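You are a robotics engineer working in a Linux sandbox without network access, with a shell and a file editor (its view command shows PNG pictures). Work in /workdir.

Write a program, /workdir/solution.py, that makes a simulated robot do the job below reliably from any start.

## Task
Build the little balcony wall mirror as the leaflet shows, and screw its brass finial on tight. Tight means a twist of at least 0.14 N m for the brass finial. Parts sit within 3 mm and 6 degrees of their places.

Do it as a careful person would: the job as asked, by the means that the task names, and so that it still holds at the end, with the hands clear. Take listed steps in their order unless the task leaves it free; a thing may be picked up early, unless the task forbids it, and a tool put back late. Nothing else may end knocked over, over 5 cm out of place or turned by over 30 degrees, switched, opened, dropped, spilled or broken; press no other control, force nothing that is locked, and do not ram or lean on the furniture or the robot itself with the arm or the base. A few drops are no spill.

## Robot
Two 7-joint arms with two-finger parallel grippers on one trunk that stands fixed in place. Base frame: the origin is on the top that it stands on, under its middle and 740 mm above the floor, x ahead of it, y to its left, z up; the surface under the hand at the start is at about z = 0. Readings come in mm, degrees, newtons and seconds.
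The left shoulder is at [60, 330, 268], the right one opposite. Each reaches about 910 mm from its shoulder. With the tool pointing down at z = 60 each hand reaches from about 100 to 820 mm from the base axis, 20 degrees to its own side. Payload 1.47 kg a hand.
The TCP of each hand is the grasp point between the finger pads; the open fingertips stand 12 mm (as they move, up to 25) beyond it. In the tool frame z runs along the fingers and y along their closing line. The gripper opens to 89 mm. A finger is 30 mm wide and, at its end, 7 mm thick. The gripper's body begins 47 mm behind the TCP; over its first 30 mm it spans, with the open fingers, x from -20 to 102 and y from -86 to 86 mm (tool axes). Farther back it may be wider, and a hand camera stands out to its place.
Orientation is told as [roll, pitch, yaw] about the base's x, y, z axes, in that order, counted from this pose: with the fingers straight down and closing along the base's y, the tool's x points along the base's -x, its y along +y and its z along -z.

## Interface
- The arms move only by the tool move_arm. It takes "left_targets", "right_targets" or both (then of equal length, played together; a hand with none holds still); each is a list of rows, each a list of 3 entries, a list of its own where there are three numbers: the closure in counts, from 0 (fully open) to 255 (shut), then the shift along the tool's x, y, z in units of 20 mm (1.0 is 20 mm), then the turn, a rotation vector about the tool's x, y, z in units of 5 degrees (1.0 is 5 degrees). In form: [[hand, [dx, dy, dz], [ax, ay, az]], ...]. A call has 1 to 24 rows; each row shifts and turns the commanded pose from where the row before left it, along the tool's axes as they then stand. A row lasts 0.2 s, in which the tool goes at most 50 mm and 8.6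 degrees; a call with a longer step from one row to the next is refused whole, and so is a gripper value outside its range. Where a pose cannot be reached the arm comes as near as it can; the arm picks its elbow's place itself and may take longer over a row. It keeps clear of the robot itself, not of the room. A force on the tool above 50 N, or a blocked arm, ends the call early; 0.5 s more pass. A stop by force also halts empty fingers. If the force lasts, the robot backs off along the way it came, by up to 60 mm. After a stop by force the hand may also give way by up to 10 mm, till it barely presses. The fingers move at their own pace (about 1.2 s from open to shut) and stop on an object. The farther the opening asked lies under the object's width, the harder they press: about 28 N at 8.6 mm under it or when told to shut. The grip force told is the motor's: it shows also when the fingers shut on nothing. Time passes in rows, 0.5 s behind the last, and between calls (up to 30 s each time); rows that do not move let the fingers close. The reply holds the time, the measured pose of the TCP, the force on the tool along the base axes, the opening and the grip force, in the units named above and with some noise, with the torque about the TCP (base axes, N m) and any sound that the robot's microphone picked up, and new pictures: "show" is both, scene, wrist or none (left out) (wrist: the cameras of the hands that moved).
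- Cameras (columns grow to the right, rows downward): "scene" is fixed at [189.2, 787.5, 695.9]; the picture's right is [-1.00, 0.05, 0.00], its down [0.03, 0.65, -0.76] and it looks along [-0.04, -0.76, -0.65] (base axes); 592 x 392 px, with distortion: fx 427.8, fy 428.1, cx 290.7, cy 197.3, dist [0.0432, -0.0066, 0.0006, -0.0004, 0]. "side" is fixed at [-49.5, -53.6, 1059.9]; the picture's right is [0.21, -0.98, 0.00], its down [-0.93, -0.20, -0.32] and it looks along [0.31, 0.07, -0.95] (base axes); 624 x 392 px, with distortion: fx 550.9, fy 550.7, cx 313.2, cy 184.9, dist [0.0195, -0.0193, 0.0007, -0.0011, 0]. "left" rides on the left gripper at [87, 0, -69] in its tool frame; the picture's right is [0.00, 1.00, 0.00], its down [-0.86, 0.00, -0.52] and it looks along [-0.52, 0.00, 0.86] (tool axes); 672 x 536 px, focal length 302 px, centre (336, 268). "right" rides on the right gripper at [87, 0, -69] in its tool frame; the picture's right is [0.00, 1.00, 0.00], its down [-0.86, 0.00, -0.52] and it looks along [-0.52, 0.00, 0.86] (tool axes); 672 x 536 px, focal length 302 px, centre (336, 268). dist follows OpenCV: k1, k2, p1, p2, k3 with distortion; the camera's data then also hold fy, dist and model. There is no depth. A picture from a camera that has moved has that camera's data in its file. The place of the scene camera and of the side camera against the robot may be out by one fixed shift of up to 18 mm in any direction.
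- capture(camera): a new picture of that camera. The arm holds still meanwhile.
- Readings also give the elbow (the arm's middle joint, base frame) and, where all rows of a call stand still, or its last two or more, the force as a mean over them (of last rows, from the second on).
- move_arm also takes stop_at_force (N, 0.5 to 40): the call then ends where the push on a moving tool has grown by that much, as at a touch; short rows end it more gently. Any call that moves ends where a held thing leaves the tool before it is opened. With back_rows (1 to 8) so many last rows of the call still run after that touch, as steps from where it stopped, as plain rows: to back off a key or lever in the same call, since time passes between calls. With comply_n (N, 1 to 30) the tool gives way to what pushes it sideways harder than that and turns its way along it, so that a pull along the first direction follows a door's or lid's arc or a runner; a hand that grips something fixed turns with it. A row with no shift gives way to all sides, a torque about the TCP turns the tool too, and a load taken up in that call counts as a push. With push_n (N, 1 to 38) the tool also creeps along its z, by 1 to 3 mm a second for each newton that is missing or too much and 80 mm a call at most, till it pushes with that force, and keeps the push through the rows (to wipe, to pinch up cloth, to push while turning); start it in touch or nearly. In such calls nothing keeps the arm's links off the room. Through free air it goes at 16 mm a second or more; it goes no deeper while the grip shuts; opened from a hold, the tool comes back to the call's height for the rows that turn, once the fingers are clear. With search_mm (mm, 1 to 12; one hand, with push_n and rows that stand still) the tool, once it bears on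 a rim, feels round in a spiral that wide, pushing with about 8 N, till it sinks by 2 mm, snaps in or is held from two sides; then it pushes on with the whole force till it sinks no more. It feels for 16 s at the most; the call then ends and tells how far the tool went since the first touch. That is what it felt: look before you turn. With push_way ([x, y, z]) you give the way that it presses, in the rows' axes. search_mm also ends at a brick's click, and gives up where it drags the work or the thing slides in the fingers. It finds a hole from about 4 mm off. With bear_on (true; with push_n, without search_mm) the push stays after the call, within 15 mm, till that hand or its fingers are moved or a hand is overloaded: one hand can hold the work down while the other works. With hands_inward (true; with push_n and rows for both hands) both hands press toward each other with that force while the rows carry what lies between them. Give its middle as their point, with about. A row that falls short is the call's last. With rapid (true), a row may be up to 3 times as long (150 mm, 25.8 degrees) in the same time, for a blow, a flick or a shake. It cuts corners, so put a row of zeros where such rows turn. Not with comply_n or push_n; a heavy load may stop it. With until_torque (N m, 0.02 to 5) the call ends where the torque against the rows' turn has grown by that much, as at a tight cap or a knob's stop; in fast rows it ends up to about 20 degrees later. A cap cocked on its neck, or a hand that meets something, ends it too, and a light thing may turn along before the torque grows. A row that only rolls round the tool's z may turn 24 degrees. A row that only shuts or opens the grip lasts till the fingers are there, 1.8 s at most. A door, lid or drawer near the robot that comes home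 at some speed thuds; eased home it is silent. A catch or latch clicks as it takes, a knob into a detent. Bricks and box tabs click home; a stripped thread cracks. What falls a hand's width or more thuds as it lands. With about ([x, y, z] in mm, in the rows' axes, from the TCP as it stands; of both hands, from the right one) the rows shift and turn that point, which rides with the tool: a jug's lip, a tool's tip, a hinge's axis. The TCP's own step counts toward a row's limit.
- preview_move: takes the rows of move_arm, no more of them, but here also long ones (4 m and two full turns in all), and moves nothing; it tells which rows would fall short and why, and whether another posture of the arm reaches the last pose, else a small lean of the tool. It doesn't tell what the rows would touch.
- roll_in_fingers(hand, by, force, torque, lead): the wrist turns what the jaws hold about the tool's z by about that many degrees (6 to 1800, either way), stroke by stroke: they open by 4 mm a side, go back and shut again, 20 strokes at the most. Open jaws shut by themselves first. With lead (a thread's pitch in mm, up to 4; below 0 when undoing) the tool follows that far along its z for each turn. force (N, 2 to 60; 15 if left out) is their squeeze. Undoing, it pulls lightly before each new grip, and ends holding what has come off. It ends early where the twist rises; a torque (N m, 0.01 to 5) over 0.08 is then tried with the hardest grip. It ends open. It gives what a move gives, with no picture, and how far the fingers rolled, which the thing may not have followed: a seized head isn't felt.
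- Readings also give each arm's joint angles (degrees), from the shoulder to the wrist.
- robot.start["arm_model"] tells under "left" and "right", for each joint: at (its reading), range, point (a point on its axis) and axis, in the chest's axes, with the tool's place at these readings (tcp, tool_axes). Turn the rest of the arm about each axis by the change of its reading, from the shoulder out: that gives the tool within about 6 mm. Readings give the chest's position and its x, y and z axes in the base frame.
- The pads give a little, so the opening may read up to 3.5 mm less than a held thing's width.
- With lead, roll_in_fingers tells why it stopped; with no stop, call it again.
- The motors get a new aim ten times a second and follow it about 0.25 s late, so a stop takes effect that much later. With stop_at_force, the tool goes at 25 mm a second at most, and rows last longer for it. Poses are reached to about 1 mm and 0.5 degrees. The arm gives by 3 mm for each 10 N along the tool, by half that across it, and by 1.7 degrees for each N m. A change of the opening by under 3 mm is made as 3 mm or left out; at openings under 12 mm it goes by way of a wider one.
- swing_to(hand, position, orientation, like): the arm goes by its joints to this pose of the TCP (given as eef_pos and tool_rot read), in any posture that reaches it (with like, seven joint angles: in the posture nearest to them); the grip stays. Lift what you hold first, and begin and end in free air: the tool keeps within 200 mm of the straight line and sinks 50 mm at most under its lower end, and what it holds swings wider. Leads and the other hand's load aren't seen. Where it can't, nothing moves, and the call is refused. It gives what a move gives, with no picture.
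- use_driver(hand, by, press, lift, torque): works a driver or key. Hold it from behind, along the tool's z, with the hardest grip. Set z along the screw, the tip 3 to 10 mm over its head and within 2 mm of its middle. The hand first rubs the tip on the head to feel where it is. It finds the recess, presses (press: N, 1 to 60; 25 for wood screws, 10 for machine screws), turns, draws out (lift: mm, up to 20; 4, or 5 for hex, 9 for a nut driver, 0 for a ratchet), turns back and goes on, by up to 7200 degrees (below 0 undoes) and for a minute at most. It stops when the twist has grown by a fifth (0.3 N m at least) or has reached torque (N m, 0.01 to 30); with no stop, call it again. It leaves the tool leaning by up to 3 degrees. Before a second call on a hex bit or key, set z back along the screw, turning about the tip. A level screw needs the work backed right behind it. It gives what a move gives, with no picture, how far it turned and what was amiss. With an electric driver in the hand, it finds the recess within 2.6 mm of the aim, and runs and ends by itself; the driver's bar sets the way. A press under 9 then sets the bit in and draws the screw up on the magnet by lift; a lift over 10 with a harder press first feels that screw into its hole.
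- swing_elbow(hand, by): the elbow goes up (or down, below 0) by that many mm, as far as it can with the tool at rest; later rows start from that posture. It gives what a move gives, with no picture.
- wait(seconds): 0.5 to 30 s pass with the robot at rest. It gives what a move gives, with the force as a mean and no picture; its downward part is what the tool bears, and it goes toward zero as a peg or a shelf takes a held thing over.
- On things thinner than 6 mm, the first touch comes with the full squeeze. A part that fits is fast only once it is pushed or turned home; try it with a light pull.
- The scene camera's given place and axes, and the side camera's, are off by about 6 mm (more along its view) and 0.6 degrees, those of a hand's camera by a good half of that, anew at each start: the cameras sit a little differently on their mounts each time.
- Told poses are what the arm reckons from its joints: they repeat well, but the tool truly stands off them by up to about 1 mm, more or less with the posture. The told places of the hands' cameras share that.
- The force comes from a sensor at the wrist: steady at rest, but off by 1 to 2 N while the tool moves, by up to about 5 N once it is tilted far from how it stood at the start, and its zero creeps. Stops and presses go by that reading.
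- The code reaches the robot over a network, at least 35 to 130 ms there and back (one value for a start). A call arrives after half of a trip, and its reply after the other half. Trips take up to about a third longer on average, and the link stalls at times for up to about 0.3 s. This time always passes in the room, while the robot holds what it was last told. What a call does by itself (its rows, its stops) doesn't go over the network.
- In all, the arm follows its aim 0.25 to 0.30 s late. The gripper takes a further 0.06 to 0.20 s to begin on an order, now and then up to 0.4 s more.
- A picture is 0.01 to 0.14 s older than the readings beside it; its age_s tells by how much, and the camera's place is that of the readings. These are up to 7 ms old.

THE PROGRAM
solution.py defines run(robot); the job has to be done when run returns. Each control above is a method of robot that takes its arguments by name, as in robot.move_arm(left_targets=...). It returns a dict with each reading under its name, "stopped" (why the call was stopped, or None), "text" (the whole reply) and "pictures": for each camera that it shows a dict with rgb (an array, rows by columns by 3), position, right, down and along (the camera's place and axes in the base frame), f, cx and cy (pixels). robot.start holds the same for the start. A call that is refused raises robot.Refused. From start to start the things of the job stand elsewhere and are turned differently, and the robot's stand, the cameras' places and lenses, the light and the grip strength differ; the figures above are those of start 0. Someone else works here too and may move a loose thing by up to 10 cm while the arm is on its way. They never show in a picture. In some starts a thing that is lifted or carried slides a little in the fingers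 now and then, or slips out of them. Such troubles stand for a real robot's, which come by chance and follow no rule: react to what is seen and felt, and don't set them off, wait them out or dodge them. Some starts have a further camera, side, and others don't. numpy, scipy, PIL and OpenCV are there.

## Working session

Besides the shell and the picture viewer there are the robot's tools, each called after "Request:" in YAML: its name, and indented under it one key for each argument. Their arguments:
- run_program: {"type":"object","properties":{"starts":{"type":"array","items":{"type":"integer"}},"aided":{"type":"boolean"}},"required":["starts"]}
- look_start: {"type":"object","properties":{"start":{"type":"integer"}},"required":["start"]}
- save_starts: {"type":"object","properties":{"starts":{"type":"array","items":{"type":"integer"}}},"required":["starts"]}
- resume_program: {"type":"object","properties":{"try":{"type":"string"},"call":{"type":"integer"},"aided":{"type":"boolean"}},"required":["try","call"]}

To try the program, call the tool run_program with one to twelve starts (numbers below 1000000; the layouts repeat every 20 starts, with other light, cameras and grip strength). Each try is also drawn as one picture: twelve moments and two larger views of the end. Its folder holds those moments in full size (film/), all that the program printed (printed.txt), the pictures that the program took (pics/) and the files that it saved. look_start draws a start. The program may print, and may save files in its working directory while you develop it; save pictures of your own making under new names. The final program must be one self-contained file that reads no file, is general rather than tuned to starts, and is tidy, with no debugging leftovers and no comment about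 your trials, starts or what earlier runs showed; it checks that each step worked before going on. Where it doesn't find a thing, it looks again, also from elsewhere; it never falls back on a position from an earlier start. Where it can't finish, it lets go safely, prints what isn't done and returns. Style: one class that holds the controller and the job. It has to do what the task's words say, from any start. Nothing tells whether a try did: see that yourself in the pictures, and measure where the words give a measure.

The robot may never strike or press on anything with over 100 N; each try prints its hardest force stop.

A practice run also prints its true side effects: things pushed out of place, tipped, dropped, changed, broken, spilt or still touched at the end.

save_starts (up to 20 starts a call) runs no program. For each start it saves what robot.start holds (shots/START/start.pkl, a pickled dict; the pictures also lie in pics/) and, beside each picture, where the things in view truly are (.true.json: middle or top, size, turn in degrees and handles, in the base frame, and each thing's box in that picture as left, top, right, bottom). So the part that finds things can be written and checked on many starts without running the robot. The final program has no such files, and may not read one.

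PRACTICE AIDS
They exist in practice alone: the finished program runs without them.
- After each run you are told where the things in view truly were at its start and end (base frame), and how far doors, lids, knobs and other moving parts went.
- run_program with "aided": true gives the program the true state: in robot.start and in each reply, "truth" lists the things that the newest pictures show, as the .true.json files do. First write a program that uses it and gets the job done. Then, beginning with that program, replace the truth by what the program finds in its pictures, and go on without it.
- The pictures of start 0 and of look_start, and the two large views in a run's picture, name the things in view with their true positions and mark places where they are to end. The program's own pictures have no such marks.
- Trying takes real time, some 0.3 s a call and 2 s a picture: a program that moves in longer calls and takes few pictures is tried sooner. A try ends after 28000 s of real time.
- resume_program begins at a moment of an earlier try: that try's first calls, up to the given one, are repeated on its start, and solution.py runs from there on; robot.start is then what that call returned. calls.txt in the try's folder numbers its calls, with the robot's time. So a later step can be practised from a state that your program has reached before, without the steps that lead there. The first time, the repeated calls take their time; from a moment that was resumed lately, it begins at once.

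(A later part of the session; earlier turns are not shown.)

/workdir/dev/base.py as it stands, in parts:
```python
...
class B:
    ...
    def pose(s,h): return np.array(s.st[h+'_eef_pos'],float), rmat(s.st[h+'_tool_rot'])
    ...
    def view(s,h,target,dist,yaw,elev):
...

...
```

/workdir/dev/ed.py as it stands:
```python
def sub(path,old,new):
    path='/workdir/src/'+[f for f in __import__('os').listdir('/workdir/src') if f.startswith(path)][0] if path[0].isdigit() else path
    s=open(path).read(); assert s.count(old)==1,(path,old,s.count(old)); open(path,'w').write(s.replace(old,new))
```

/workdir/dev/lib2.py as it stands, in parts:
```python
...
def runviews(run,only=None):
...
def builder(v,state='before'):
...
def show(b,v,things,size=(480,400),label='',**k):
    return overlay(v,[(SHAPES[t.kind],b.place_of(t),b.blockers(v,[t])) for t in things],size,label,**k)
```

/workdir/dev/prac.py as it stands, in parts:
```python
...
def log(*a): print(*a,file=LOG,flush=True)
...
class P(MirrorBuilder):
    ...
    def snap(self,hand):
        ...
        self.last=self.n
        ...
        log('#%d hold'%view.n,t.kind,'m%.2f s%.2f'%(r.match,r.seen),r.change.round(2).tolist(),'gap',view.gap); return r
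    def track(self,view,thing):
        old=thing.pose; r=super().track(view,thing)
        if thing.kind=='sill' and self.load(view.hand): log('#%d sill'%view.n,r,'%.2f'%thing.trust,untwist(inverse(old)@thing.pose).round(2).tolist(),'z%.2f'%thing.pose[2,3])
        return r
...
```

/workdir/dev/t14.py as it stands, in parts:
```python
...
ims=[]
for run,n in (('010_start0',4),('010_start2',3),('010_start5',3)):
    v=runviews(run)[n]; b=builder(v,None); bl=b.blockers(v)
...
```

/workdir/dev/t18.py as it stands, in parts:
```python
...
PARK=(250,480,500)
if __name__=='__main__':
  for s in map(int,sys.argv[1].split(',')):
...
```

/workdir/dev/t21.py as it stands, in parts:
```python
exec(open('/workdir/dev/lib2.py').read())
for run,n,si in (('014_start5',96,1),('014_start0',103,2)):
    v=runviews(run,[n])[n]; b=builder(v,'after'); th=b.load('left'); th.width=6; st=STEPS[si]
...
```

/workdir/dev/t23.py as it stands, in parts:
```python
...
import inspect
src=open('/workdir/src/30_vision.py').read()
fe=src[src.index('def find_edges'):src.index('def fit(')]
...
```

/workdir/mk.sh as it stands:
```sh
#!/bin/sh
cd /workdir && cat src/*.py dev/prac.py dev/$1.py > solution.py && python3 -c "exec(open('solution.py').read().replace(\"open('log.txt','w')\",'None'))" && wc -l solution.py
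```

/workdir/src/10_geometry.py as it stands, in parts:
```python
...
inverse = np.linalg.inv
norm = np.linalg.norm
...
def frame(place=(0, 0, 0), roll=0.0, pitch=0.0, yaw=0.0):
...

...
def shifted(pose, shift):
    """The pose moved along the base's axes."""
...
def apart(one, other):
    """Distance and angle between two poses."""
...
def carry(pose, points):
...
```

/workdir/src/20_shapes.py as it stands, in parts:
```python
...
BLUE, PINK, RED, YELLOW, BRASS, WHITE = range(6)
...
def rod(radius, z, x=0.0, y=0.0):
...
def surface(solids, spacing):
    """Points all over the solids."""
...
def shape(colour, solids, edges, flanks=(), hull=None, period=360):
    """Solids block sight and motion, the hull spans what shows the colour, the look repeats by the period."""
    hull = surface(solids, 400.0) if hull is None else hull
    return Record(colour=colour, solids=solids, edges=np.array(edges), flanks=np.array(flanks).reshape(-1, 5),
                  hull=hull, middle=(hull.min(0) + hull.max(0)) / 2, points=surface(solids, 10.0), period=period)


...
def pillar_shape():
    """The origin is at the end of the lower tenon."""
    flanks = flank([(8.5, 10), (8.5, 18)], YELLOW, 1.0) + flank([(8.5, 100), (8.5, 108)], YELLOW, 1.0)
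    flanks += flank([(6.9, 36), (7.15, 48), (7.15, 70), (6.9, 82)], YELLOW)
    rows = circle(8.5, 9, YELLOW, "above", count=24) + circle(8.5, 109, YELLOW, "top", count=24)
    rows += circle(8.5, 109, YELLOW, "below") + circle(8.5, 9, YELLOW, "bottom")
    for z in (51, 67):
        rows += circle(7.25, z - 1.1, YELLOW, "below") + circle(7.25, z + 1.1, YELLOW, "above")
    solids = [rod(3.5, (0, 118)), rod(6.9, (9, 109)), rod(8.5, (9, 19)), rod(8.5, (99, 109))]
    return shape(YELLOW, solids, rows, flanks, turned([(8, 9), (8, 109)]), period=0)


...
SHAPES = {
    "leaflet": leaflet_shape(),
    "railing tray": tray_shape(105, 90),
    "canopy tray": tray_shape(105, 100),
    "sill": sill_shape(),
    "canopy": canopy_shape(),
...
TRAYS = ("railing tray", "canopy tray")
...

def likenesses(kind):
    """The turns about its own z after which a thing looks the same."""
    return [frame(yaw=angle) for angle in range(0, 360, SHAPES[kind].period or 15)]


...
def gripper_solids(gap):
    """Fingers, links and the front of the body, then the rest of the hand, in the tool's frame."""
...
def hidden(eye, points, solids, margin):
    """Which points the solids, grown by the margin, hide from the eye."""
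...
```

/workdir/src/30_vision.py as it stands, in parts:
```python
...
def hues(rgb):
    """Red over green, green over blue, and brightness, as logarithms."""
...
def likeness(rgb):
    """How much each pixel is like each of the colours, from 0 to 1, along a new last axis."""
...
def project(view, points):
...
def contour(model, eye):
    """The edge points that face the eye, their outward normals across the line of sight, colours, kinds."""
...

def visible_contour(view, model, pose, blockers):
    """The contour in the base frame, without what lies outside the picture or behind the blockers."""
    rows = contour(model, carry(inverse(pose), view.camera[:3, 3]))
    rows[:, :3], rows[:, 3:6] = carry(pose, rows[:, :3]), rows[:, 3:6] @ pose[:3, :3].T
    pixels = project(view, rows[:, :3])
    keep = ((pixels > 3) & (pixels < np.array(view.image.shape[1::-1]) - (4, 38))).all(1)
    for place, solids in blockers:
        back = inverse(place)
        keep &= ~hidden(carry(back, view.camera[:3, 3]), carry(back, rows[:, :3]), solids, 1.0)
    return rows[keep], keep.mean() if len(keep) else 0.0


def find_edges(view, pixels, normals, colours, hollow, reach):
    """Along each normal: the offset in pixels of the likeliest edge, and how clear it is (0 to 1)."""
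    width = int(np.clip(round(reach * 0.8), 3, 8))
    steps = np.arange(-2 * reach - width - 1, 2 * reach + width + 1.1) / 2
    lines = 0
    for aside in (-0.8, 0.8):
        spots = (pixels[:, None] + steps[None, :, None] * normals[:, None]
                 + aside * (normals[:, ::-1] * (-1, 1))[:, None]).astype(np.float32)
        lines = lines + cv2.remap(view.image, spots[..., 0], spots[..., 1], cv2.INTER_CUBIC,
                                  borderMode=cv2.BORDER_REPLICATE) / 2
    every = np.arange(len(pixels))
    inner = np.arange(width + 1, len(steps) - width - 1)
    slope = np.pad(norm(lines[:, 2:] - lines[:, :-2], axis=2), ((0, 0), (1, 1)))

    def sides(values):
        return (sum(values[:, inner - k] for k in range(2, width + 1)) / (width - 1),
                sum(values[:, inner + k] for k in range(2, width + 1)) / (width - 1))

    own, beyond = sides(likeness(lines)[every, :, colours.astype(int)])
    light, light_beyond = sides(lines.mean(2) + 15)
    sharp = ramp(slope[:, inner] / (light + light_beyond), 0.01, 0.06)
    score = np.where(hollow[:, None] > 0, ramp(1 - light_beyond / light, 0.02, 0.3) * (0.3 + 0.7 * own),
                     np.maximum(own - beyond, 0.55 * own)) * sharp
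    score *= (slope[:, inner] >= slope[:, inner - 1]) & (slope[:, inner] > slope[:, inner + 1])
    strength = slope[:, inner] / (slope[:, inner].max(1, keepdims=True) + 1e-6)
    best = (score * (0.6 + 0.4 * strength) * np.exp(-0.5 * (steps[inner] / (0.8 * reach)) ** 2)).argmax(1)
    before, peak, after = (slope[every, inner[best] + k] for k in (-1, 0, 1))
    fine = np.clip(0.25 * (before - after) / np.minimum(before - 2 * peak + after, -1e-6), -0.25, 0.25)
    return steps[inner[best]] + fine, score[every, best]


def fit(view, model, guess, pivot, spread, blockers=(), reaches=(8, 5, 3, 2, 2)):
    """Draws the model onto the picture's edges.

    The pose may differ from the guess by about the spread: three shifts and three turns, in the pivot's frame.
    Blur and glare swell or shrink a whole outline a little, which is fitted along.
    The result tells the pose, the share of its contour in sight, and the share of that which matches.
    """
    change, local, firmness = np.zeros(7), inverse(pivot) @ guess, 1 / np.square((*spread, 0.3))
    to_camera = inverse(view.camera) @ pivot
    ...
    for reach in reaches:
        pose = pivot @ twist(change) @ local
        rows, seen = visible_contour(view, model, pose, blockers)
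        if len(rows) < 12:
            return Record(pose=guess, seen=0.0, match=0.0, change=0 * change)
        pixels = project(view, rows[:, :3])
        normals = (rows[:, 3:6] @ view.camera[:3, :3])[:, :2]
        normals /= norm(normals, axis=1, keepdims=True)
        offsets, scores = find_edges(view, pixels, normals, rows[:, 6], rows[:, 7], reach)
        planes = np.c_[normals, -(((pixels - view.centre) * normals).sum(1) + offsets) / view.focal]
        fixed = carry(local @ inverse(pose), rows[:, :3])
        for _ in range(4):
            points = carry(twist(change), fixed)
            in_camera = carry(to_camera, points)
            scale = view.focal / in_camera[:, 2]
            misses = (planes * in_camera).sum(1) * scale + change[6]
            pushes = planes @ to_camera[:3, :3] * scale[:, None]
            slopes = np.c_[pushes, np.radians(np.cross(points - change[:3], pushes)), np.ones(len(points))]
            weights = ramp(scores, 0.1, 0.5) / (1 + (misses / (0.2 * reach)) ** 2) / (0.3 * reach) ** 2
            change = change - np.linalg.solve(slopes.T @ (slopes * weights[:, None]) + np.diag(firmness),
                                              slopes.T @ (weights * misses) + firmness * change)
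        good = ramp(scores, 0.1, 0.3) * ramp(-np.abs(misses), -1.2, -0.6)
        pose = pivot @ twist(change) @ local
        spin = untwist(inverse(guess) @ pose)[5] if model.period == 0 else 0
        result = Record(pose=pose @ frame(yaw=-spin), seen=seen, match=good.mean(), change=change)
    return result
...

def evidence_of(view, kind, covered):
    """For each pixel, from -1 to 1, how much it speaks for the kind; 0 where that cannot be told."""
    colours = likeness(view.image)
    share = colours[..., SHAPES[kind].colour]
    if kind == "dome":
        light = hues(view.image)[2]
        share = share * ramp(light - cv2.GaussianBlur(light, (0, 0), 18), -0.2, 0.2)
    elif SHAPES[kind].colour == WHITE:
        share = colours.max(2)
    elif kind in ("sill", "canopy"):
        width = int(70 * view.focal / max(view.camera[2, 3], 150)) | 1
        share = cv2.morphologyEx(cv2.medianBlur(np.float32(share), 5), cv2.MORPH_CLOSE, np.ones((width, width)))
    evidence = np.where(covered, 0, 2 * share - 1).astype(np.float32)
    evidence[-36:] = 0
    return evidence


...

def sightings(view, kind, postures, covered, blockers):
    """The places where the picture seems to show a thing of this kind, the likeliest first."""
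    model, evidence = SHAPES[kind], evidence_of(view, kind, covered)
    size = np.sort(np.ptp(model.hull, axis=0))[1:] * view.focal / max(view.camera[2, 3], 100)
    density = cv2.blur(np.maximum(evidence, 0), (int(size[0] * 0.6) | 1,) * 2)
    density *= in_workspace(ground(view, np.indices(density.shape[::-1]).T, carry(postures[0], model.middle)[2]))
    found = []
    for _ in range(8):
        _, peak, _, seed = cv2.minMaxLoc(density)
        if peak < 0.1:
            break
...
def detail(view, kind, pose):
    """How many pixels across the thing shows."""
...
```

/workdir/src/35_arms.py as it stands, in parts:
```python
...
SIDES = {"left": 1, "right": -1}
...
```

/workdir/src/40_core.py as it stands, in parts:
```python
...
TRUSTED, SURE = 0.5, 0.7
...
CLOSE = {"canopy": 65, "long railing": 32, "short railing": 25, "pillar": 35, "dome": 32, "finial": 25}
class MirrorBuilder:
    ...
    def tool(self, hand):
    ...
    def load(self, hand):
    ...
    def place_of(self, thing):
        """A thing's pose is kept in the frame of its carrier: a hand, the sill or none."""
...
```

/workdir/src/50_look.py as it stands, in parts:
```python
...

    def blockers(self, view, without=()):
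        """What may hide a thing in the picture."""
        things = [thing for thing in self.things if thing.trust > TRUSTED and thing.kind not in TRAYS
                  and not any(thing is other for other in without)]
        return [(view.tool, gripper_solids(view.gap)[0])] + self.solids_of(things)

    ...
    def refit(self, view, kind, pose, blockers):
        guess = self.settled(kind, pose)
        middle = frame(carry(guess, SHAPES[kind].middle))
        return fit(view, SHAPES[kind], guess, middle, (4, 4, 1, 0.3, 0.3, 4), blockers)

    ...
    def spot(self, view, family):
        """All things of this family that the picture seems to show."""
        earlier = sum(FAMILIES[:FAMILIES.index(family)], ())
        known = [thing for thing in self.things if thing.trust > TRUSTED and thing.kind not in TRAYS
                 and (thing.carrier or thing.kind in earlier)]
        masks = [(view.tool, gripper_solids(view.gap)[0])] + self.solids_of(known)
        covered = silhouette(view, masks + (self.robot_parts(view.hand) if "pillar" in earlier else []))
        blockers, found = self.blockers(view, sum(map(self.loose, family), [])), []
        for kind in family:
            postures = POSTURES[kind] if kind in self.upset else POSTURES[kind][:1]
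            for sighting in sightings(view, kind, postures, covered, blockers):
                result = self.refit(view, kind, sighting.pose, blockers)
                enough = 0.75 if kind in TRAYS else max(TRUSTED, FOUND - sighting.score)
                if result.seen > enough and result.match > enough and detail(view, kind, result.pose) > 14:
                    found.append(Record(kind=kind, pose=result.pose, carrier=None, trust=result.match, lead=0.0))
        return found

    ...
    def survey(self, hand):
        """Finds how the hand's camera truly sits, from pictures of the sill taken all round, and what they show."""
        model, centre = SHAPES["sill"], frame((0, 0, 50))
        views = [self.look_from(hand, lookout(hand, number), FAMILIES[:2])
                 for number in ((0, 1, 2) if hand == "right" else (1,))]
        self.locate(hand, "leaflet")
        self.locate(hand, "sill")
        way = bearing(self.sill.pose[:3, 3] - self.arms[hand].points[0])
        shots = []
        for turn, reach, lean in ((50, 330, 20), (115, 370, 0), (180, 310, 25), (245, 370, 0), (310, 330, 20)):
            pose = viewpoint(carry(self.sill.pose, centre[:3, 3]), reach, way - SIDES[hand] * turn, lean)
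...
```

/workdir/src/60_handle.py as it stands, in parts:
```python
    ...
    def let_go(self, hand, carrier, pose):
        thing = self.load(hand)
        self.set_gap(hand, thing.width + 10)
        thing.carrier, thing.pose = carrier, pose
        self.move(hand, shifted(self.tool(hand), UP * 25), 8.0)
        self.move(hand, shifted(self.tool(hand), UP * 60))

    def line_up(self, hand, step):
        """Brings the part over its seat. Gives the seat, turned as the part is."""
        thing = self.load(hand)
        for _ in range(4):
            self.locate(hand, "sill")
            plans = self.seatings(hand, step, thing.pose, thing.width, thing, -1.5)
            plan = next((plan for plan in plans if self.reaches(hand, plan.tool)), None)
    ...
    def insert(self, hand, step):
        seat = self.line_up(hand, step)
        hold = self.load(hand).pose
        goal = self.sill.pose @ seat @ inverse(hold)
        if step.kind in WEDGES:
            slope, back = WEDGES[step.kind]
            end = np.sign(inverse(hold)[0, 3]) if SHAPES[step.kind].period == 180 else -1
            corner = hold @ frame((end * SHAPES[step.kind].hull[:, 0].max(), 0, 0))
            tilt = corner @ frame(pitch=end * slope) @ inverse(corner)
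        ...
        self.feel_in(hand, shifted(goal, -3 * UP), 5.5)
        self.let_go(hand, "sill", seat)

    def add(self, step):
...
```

View /workdir/pics/a.png

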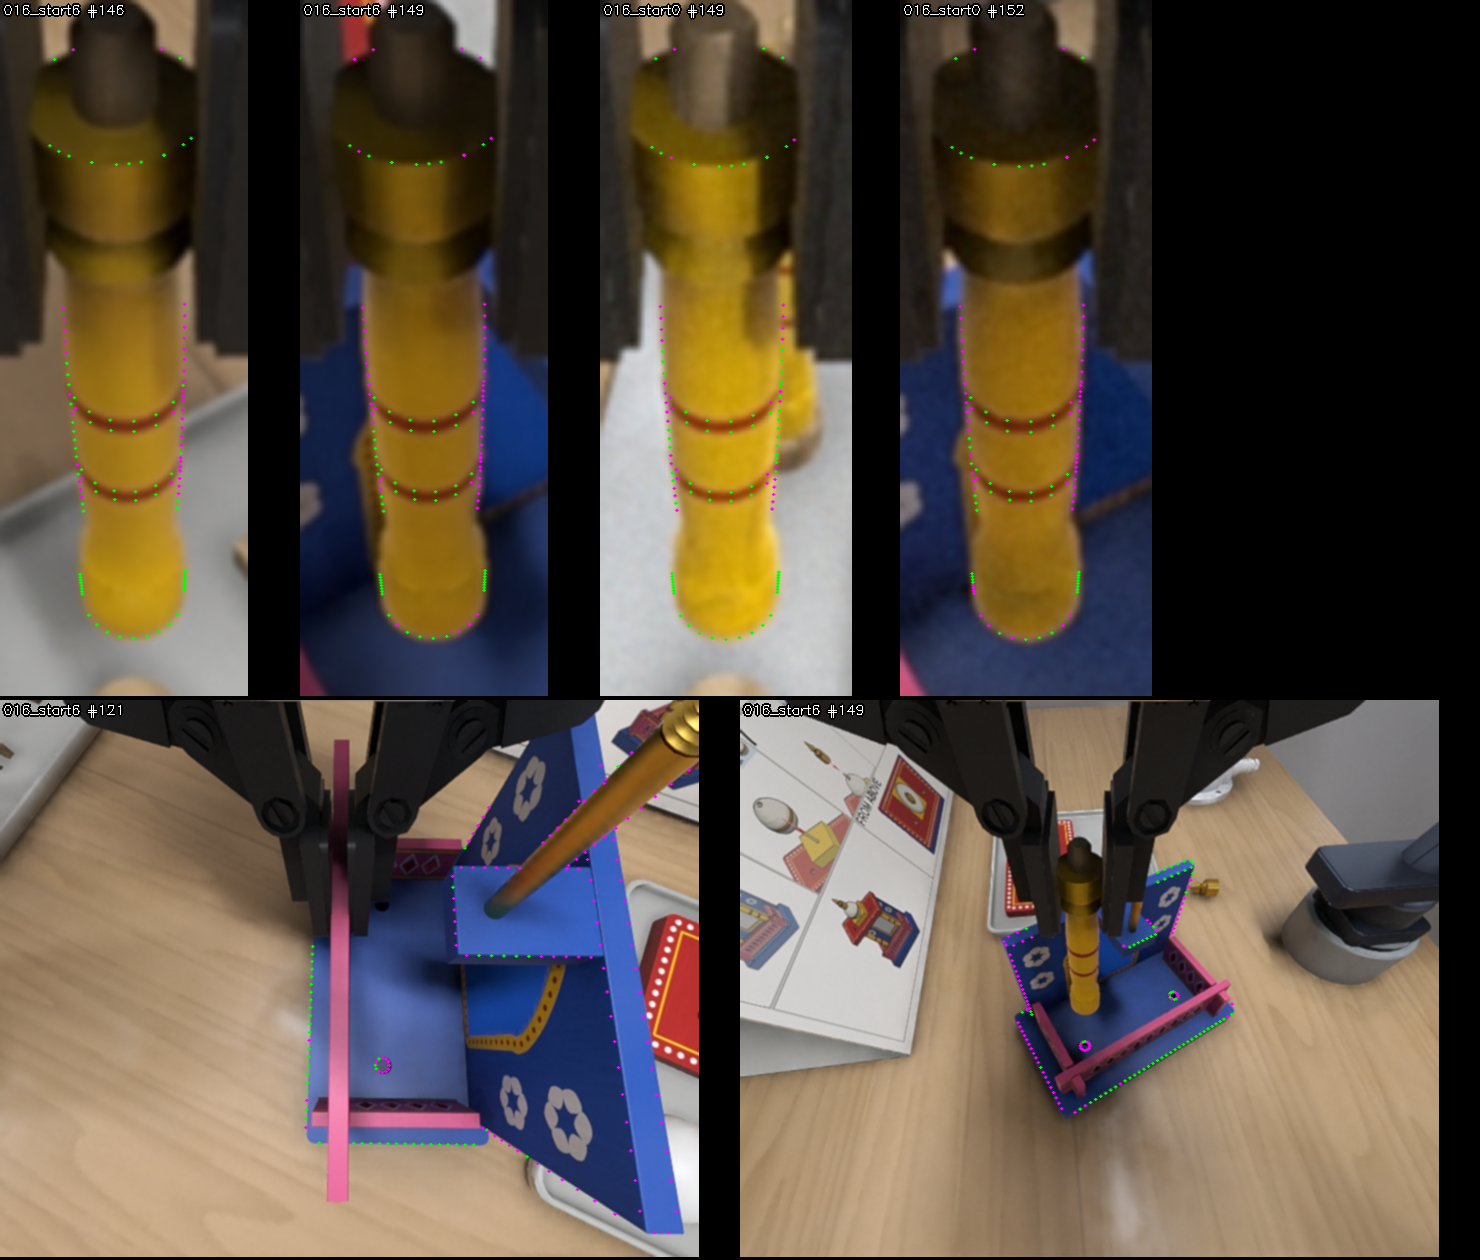

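```bash
cd /workdir; python3 - <<'E'
exec(open('dev/ed.py').read())
sub('30','''        offsets, scores = find_edges(view, pixels, normals, rows[:, 6], rows[:, 7], reach)
        planes = np.c_[normals, -(((pixels - view.centre) * normals).sum(1) + offsets) / view.focal]
''','''        stride = np.maximum(1, view.focal / 1.7 / carry(inverse(view.camera), rows[:, :3])[:, 2])
        offsets, scores = find_edges(view, pixels, normals * stride[:, None], rows[:, 6], rows[:, 7], reach)
        planes = np.c_[normals, -(((pixels - view.centre) * normals).sum(1) + offsets * stride) / view.focal]
''')
sub('30','scale = view.focal / in_camera[:, 2]','scale = view.focal / in_camera[:, 2] / stride')
sub('30','misses = (planes * in_camera).sum(1) * scale + change[6]','misses = (planes * in_camera).sum(1) * scale + change[6] / stride')
sub('30','np.ones(len(points))]','1 / stride]')
sub('30','"""Along each normal: the offset in pixels of the likeliest edge,','"""Along each normal: the offset, in its lengths, of the likeliest edge,')
sub('30','''    rows = contour(model, carry(inverse(pose), view.camera[:3, 3]))
    rows[:, :3], rows[:, 3:6] = carry(pose, rows[:, :3]), rows[:, 3:6] @ pose[:3, :3].T
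    pixels''','''    members, parts = [(pose, model)] + [(pose @ seat, rider) for seat, rider in model.riders], []
    for place, member in members:
        rows = contour(member, carry(inverse(place), view.camera[:3, 3]))
        rows[:, :3], rows[:, 3:6] = carry(place, rows[:, :3]), rows[:, 3:6] @ place[:3, :3].T
        others = [(other, body.solids) for other, body in members if other is not place]
        parts.append(rows[in_sight(view, rows[:, :3], others, 0.3)])
    rows = np.vstack(parts)
    pixels''')
sub('30','''    for place, solids in blockers:
        back = inverse(place)
        keep &= ~hidden(carry(back, view.camera[:3, 3]), carry(back, rows[:, :3]), solids, 1.0)
    return''','''    keep &= in_sight(view, rows[:, :3], blockers, 1.0)
    return''')
sub('30','''def visible_contour(''','''def in_sight(view, points, blockers, margin):
    free = np.ones(len(points), bool)
    for place, solids in blockers:
        back = inverse(place)
        free &= ~hidden(carry(back, view.camera[:3, 3]), carry(back, points), solids, margin)
    return free


def visible_contour(''')
sub('20','''points=surface(solids, 10.0), period=period)''','''points=surface(solids, 10.0), period=period,
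                  riders=[])''')
sub('20','"""Solids block sight and motion, the hull spans what shows the colour, the look repeats by the period."""','''"""Solids block sight and motion, the hull spans what shows the colour, the look repeats by the period.

    Riders are other shapes, each with its pose on this one.
    """''')
E
cat > dev/t26.py <<'E'
exec(open('/workdir/dev/lib2.py').read())
for run,n in (('016_start6',146),('016_start6',149),('016_start0',149),('016_start0',152)):
    v=runviews(run,[n])[n]; b=builder(v,'after'); th=b.load('left'); P=b.place_of(th)
    zs=np.arange(24,92,6.); m=shape(YELLOW,[rod(1,(0,1))],[np.zeros(11)],[(7,z,1,0,YELLOW) for z in zs])
    rows=contour(m,carry(inverse(P),v.camera[:3,3])); pts=carry(P,rows[:,:3]); nn=(rows[:,3:6]@P[:3,:3].T@v.camera[:3,:3])[:,:2]; nn/=norm(nn,axis=1,keepdims=True)
    o,s=find_edges(v,project(v,pts),nn,rows[:,6],rows[:,7],3); sc=v.focal/carry(inverse(v.camera),pts)[:,2]
    print('r',(7+(o/sc).reshape(2,-1).mean(0)).round(2)); print('s',s.reshape(2,-1).mean(0).round(2))
    px=project(v,pts)[[4,4+len(zs)]]
    for k in range(2): print([tuple(np.round(hues(v.image[int(p[1]+.5),int(p[0]+.5)]),2).tolist()) for p in (px[k]-d*nn[4+k*len(zs)] for d in (1,2,4,8))])
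E
python3 dev/t26.py
```

```text
r [7.89 6.86 6.48 5.62 6.33 7.15 5.91 6.72 6.8  6.39 6.14 6.5 ]
s [0.91 0.72 0.68 0.79 0.95 0.42 0.56 0.83 0.73 0.6  0.08 0.5 ]
[(0.3100000023841858, 0.7699999809265137, 4.679999828338623), (0.30000001192092896, 0.9599999785423279, 4.760000228881836), (0.28999999165534973, 1.1399999856948853, 4.78000020980835), (0.28999999165534973, 1.4299999475479126, 4.800000190734863)]
[(0.25999999046325684, 0.5400000214576721, 4.840000152587891), (0.25999999046325684, 0.75, 4.929999828338623), (0.25999999046325684, 1.100000023841858, 4.940000057220459), (0.25999999046325684, 1.3600000143051147, 4.929999828338623)]
r [8.29 6.85 6.18 7.27 6.3  6.47 6.05 5.71 6.58 6.18 5.95 6.75]
s [0.43 0.68 0.28 0.74 0.22 0.19 0.51 0.   0.   0.57 0.04 0.42]
[(0.3199999928474426, 0.8100000023841858, 4.739999771118164), (0.30000001192092896, 0.9800000190734863, 4.78000020980835), (0.30000001192092896, 1.190000057220459, 4.760000228881836), (0.3199999928474426, 1.590000033378601, 4.679999828338623)]
[(0.3700000047683716, 0.4000000059604645, 4.5), (0.33000001311302185, 0.7099999785423279, 4.639999866485596), (0.3199999928474426, 1.1200000047683716, 4.690000057220459), (0.3199999928474426, 1.440000057220459, 4.699999809265137)]
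r [7.73 6.52 6.26 6.25 6.22 7.05 6.38 6.24 6.97 7.09 6.82 7.07]
s [0.68 0.84 0.86 0.42 0.43 0.47 0.28 0.28 0.43 0.39 0.28 0.78]
[(0.20000000298023224, 0.4699999988079071, 4.940000057220459), (0.23000000417232513, 0.7099999785423279, 4.949999809265137), (0.23999999463558197, 1.2100000381469727, 4.96999979019165), (0.23999999463558197, 1.7000000476837158, 5.059999942779541)]
[(0.30000001192092896, 0.7300000190734863, 4.989999771118164), (0.25, 0.8899999856948853, 5.179999828338623), (0.23000000417232513, 1.4900000095367432, 5.159999847412109), (0.23000000417232513, 1.8899999856948853, 5.150000095367432)]
r [6.89 6.06 6.85 5.8  5.94 5.88 6.02 5.69 6.15 6.09 5.83 6.57]
s [0.32 0.67 0.31 0.84 0.28 0.28 0.84 0.   0.5  0.27 0.23 0.5 ]
[(0.36000001430511475, 0.7200000286102295, 4.590000152587891), (0.3400000035762787, 0.7900000214576721, 4.690000057220459), (0.3499999940395355, 1.159999966621399, 4.710000038146973), (0.3199999928474426, 1.559999942779541, 4.699999809265137)]
[(0.3700000047683716, 0.36000001430511475, 4.480000019073486), (0.33000001311302185, 0.6700000166893005, 4.699999809265137), (0.3100000023841858, 1.159999966621399, 4.809999942779541), (0.3199999928474426, 1.5800000429153442, 4.800000190734863)]
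```

```bash
cd /workdir; cat > dev/t27.py <<'E'
exec(open('/workdir/dev/lib2.py').read())
import collections
src=open('/workdir/src/30_vision.py').read(); fe=src[src.index('def find_edges'):src.index('def fit(')]
V=[v for run in ('016_start0','016_start6','014_start5','010_start2') for v in runviews(run).values()]
def bench(label):
    S=collections.defaultdict(list); rng=np.random.default_rng(0)
    for v in V:
        b=builder(v,'after')
        for th in b.things:
            if th.kind in TRAYS+('leaflet',) or th.carrier=='sill' or th.trust<0.6: continue
            P=b.place_of(th); m=SHAPES[th.kind]; mid=frame(carry(P,m.middle))
            if th.carrier: f=lambda G:fit(v,m,G,v.tool@frame((0,0,15)),(0.4,0.7,0.3,0.4,0.5,0.4),[(v.tool,gripper_solids(v.gap+7)[0])]); key='held '+th.kind
            else:
                if th.kind!='sill' and detail(v,th.kind,P)<CLOSE[th.kind]*0.7: continue
                B=b.blockers(v,[th]); f=lambda G:b.refit(v,th.kind,G,B); key=th.kind
            r=f(P)
            if r.seen<0.4: continue
            a=rng.uniform(0,6.3); r2=f(shifted(P,np.array([np.cos(a),np.sin(a),0])*(0.5 if th.carrier else 2.5)))
            r3=f(shifted(P,np.array([np.cos(a),np.sin(a),0])*25))
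            S[key].append((r.match,norm(carry(r.pose,m.middle)-carry(r2.pose,m.middle)),r3.match))
    print(label)
    for k in sorted(S): a=np.array(S[k]); print('  %-19s n%3d match %.2f p10 %.2f | repeat %.2f p90 %.2f | false %.2f p90 %.2f'%(k,len(a),a[:,0].mean(),np.percentile(a[:,0],10),a[:,1].mean(),np.percentile(a[:,1],90),a[:,2].mean(),np.percentile(a[:,2],90)))
if __name__=='__main__':
  for name in sys.argv[1:]:
    s=fe
    if 'd' in name: s=s.replace('int(np.clip(round(reach * 0.8), 3, 8))','int(np.clip(round(reach * 0.8), 5, 8))')
    if 'e' in name: s=s.replace('int(np.clip(round(reach * 0.8), 3, 8))','int(np.clip(round(reach * 0.8), 7, 8))')
    if 's' in name: s=s.replace('(0.6 + 0.4 * strength)','(0.1 + 0.9 * strength)')
    if 'l' in name: s=s.replace('norm(lines[:, 2:] - lines[:, :-2], axis=2)','norm((lines[:, 2:] - lines[:, :-2]) @ (np.eye(3)*0.5+0.5*np.array([[.3],[.59],[.11]])), axis=2)')
    exec(s); bench(name)
E
sed -i 's/(6.9, 36), (7.15, 48), (7.15, 70), (6.9, 82)/(6.8, 34), (7.0, 48), (7.0, 70), (6.8, 84)/' src/20_shapes.py
(python3 dev/t27.py x ds > /tmp/a.txt & python3 dev/t27.py es dsl > /tmp/b.txt; wait); cat /tmp/a.txt /tmp/b.txt
```

```text
x
  canopy              n  2 match 0.88 p10 0.84 | repeat 0.06 p90 0.08 | false 0.28 p90 0.30
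  dome                n 43 match 0.90 p10 0.85 | repeat 0.13 p90 0.20 | false 0.13 p90 0.24
  finial              n 10 match 0.86 p10 0.81 | repeat 0.17 p90 0.33 | false 0.15 p90 0.22
  held long railing   n  6 match 0.91 p10 0.84 | repeat 0.13 p90 0.20 | false 0.15 p90 0.45
  held pillar         n  4 match 0.63 p10 0.51 | repeat 0.13 p90 0.18 | false 0.09 p90 0.21
  held short railing  n 16 match 0.91 p10 0.83 | repeat 0.19 p90 0.35 | false 0.07 p90 0.28
  long railing        n 28 match 0.72 p10 0.60 | repeat 0.07 p90 0.14 | false 0.14 p90 0.31
  pillar              n 46 match 0.78 p10 0.63 | repeat 0.05 p90 0.11 | false 0.05 p90 0.19
  short railing       n 37 match 0.91 p10 0.76 | repeat 0.07 p90 0.15 | false 0.11 p90 0.44
  sill                n 72 match 0.89 p10 0.81 | repeat 0.02 p90 0.03 | false 0.27 p90 0.46
ds
  canopy              n  2 match 0.86 p10 0.81 | repeat 0.03 p90 0.05 | false 0.25 p90 0.32
  dome                n 43 match 0.90 p10 0.84 | repeat 0.13 p90 0.20 | false 0.14 p90 0.23
  finial              n 10 match 0.87 p10 0.82 | repeat 0.16 p90 0.28 | false 0.13 p90 0.22
  held long railing   n  6 match 0.90 p10 0.84 | repeat 0.13 p90 0.19 | false 0.15 p90 0.45
  held pillar         n  4 match 0.75 p10 0.70 | repeat 0.13 p90 0.17 | false 0.09 p90 0.20
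  held short railing  n 16 match 0.92 p10 0.84 | repeat 0.19 p90 0.34 | false 0.07 p90 0.30
  long railing        n 28 match 0.72 p10 0.60 | repeat 0.05 p90 0.10 | false 0.16 p90 0.44
  pillar              n 46 match 0.83 p10 0.77 | repeat 0.06 p90 0.12 | false 0.05 p90 0.21
  short railing       n 37 match 0.92 p10 0.78 | repeat 0.07 p90 0.16 | false 0.11 p90 0.44
  sill                n 72 match 0.90 p10 0.80 | repeat 0.02 p90 0.04 | false 0.27 p90 0.46
es
  canopy              n  2 match 0.83 p10 0.77 | repeat 0.04 p90 0.04 | false 0.26 p90 0.32
  dome                n 43 match 0.90 p10 0.84 | repeat 0.13 p90 0.20 | false 0.14 p90 0.24
  finial              n 10 match 0.87 p10 0.82 | repeat 0.17 p90 0.29 | false 0.14 p90 0.24
  held long railing   n  6 match 0.90 p10 0.84 | repeat 0.13 p90 0.20 | false 0.14 p90 0.43
  held pillar         n  4 match 0.77 p10 0.74 | repeat 0.14 p90 0.17 | false 0.09 p90 0.21
  held short railing  n 16 match 0.92 p10 0.83 | repeat 0.19 p90 0.34 | false 0.07 p90 0.29
  long railing        n 28 match 0.73 p10 0.61 | repeat 0.05 p90 0.10 | false 0.16 p90 0.42
  pillar              n 46 match 0.84 p10 0.78 | repeat 0.06 p90 0.10 | false 0.05 p90 0.21
  short railing       n 37 match 0.93 p10 0.80 | repeat 0.06 p90 0.12 | false 0.11 p90 0.44
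  sill                n 72 match 0.90 p10 0.80 | repeat 0.02 p90 0.04 | false 0.27 p90 0.46
dsl
  canopy              n  2 match 0.86 p10 0.81 | repeat 0.05 p90 0.08 | false 0.25 p90 0.31
  dome                n 43 match 0.90 p10 0.85 | repeat 0.13 p90 0.20 | false 0.14 p90 0.23
  finial              n 10 match 0.85 p10 0.82 | repeat 0.17 p90 0.30 | false 0.14 p90 0.23
  held long railing   n  6 match 0.89 p10 0.82 | repeat 0.12 p90 0.20 | false 0.13 p90 0.40
  held pillar         n  4 match 0.73 p10 0.70 | repeat 0.14 p90 0.18 | false 0.09 p90 0.22
  held short railing  n 16 match 0.91 p10 0.82 | repeat 0.20 p90 0.37 | false 0.07 p90 0.29
  long railing        n 28 match 0.69 p10 0.54 | repeat 0.06 p90 0.12 | false 0.15 p90 0.33
  pillar              n 46 match 0.80 p10 0.72 | repeat 0.06 p90 0.12 | false 0.05 p90 0.18
  short railing       n 37 match 0.90 p10 0.77 | repeat 0.08 p90 0.13 | false 0.11 p90 0.45
  sill                n 72 match 0.89 p10 0.80 | repeat 0.02 p90 0.03 | false 0.27 p90 0.46
```

```bash
cd /workdir; python3 - <<'E'
exec(open('dev/ed.py').read())
sub('30','round(reach * 0.8), 3, 8)','round(reach * 0.8), 5, 8)')
sub('30','(0.6 + 0.4 * strength)','(0.1 + 0.9 * strength)')
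sub('30','''def evidence_of(view, kind, covered):
    """For each pixel, from -1 to 1, how much it speaks for the kind; 0 where that cannot be told."""
    colours = likeness(view.image)
    share = colours[..., SHAPES[kind].colour]
''','''def evidence_of(view, kind, model, covered):
    """For each pixel, from -1 to 1, how much it speaks for the kind; 0 where that cannot be told."""
    colours = likeness(view.image)
    share = colours[..., [model.colour] + [rider.colour for _, rider in model.riders if rider.colour != WHITE]].max(2)
''')
sub('30','elif SHAPES[kind].colour == WHITE:','elif model.colour == WHITE:')
sub('30','''def sightings(view, kind, postures, covered, blockers):''','''def sightings(view, kind, model, postures, covered, blockers):''')
sub('30','model, evidence = SHAPES[kind], evidence_of(view, kind, covered)','evidence = evidence_of(view, kind, model, covered)')
sub('20','''def likenesses(kind):''','''def with_riders(model, riders):
    hull = np.vstack([model.hull] + [carry(seat, rider.hull) for seat, rider in riders])
    return Record(**{**vars(model), "riders": riders, "hull": hull})


def likenesses(kind):''')
sub('50','''    def blockers(self, view, without=()):
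        """What may hide a thing in the picture."""
        things = [thing for thing in self.things if thing.trust > TRUSTED and thing.kind not in TRAYS
                  and not any(thing is other for other in without)]
''','''    def shape_of(self, kind):
        """The sill is looked for together with what is built on it."""
        return with_riders(SHAPES[kind], [(part.pose, SHAPES[part.kind]) for part in self.things if part.carrier == kind])

    def blockers(self, view, without=()):
        """What may hide a thing in the picture."""
        things = [thing for thing in self.things if thing.trust > TRUSTED and thing.kind not in TRAYS
                  and not any(thing is other or thing.carrier == other.kind for other in without)]
''')
sub('50','return fit(view, SHAPES[kind], guess, middle,','return fit(view, self.shape_of(kind), guess, middle,')
sub('50','''                 and (thing.carrier or thing.kind in earlier)]''','''                 and (thing.carrier in SIDES or (thing.carrier or thing.kind) in earlier)]''')
sub('50','sightings(view, kind, postures, covered, blockers)','sightings(view, kind, self.shape_of(kind), postures, covered, blockers)')
sub('50','model, centre = SHAPES["sill"], frame((0, 0, 50))','model, centre = self.shape_of("sill"), frame((0, 0, 50))')
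sub('60','''        self.let_go(hand, "sill", seat)
''','''        thing = self.load(hand)
        self.let_go(hand, "sill", seat)
        self.check_seat(hand, thing)

    def check_seat(self, hand, thing):
        view = self.snap(hand)
        self.track(view, self.sill)
        seat = self.place_of(thing)
        middle = frame(carry(seat, SHAPES[thing.kind].middle))
        result = fit(view, SHAPES[thing.kind], seat, middle, (1, 1, 2, 1, 1, 1), self.blockers(view, [thing]))
        return result, apart(seat, result.pose)
''')
sub('dev/prac.py','''    def track(self,view,thing):''','''    def check_seat(self,hand,thing):
        r=super().check_seat(hand,thing); self.views[self.last]['after']=[(t.kind,self.place_of(t),t.carrier,t.trust) for t in self.things]
        log('#%d SEAT'%self.last,thing.kind,'m%.2f s%.2f'%(r[0].match,r[0].seen),r[0].change.round(1).tolist()); return r
    def track(self,view,thing):''')
sub('dev/prac.py',"if thing.kind=='sill' and self.load(view.hand):","if thing.kind=='sill' and (self.load(view.hand) or not r):")
sub('dev/lib2.py',"(SHAPES[t.kind],b.place_of(t)","(b.shape_of(t.kind),b.place_of(t)")
E
grep -n "def overlay" -A14 dev/lib.py | head -30; ./mk.sh run_a
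```

```text
10:def overlay(view,items,size=(480,400),label='',pad=14,full=False):
11-    # items: (model,pose,blockers)
12-    allp=[];dots=[]
13-    for m,p,b in items:
14-        rows,_=visible_contour(view,m,p,b)
15-        if len(rows)==0: continue
16-        uv=project(view,rows[:,:3]); n=(rows[:,3:6]@view.camera[:3,:3])[:,:2]; n/=norm(n,axis=1,keepdims=True)
17-        off,sc=find_edges(view,uv,n,rows[:,6],rows[:,7],2)
18-        allp.append(uv); dots+=list(zip(uv,(sc>0.2)&(np.abs(off)<0.9)))
19-    H,W=view.image.shape[:2]
20-    if allp and not full:
21-        uv=np.vstack(allp); lo=np.maximum(uv.min(0)-pad,0).astype(int); hi=np.minimum(uv.max(0)+pad,[W,H]).astype(int)
22-    else: lo=np.array([0,0]);hi=np.array([W,H])
23-    S=min(size[0]/(hi[0]-lo[0]),size[1]/(hi[1]-lo[1]))*0.995
24-    im=cv2.resize(np.clip(view.image[lo[1]:hi[1],lo[0]:hi[0],::-1],0,255).astype(np.uint8),None,fx=S,fy=S,interpolation=cv2.INTER_CUBIC)
1388 solution.py
```

Request:
run_program:
  starts: [0,6]
  aided: true

```text
start 0: the program ran to its end; ended at 424 s after 275 calls; force stops 0; side effects: none; picture: runs/017_start0/film.png
truly, at the start (base frame, mm): mirror wall sill middle [303.0, 4.0, 88.0], turned 111.0 degrees; short railing middle [266.0, 381.0, 24.0], turned -91.0 degrees; short railing middle [264.0, 285.0, 24.0], turned -91.0 degrees; long railing middle [325.0, 332.0, 24.0], turned -91.0 degrees; turned pillar middle [213.0, 375.0, 66.0], turned -91.0 degrees; turned pillar middle [211.0, 295.0, 66.0], turned -91.0 degrees; red canopy middle [356.0, -262.0, 16.0], turned -91.0 degrees; white dome middle [247.0, -237.0, 19.0], turned 76.0 degrees; brass finial middle [101.0, -181.0, 10.0], turned -151.0 degrees; balcony mirror leaflet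 middle [589.0, -231.0, 133.0], turned -95.0 degrees; canopy tray middle [317.0, -262.0, 7.0], turned -91.0 degrees; railing tray middle [270.0, 333.0, 8.0], turned -91.0 degrees
truly, at the end (base frame, mm): mirror wall sill middle [306.0, 3.0, 88.0], turned 111.0 degrees; short railing middle [286.0, 66.0, 30.0], turned -159.0 degrees; short railing middle [335.0, -57.0, 30.0], turned -159.0 degrees; long railing middle [333.0, 13.0, 30.0], turned 112.0 degrees; turned pillar middle [329.0, -38.0, 68.0], turned -138.0 degrees; turned pillar middle [296.0, 48.0, 68.0], turned -4.0 degrees; red canopy middle [302.0, 1.0, 129.0], turned 112.0 degrees; white dome middle [295.0, -1.0, 154.0], turned 98.0 degrees; brass finial middle [101.0, -181.0, 10.0], turned -151.0 degrees; canopy tray middle [317.0, -262.0, 7.0], turned -91.0 degrees; balcony mirror leaflet middle [589.0, -231.0, 133.0], turned -95.0 degrees; railing tray middle [270.0, 333.0, 8.0], turned -91.0 degrees
done

start 6: the program ran to its end; ended at 391 s after 236 calls; force stops 0; side effects: jh dome is still touched; picture: runs/017_start6/film.png
truly, at the start (base frame, mm): mirror wall sill middle [233.0, 60.0, 88.0], turned -156.0 degrees; short railing middle [264.0, 485.0, 24.0], turned -90.0 degrees; short railing middle [264.0, 389.0, 24.0], turned -90.0 degrees; long railing middle [324.0, 436.0, 24.0], turned -90.0 degrees; turned pillar middle [211.0, 477.0, 66.0], turned -90.0 degrees; turned pillar middle [211.0, 397.0, 66.0], turned -90.0 degrees; red canopy middle [299.0, -150.0, 16.0], turned -90.0 degrees; white dome middle [204.0, -105.0, 19.0], turned -90.0 degrees; brass finial middle [116.0, -88.0, 10.0], turned -7.0 degrees; balcony mirror leaflet middle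 [519.0, -133.0, 133.0], turned -89.0 degrees; railing tray middle [269.0, 437.0, 8.0], turned -90.0 degrees; canopy tray middle [260.0, -150.0, 7.0], turned -90.0 degrees
truly, at the end (base frame, mm): mirror wall sill middle [232.0, 62.0, 88.0], turned -156.0 degrees; short railing middle [170.0, 39.0, 30.0], turned -66.0 degrees; short railing middle [290.0, 94.0, 30.0], turned -66.0 degrees; long railing middle [221.0, 88.0, 30.0], turned -156.0 degrees; turned pillar middle [271.0, 87.0, 68.0], turned 130.0 degrees; turned pillar middle [187.0, 49.0, 68.0], turned 7.0 degrees; red canopy middle [234.0, 58.0, 129.0], turned -155.0 degrees; white dome middle [204.0, -105.0, 79.0], turned -90.0 degrees; brass finial middle [116.0, -88.0, 10.0], turned -7.0 degrees; canopy tray middle [260.0, -150.0, 7.0], turned -90.0 degrees; balcony mirror leaflet middle [519.0, -133.0, 133.0], turned -89.0 degrees
=super().check_hold(view)
           ~~~~~~~~~~~~~~~~~~^^^^^^
  File "solution.py", line 1225, in check_hold
    raise RuntimeError(f"the {thing.kind} has slipped")
RuntimeError: the dome has slipped
```

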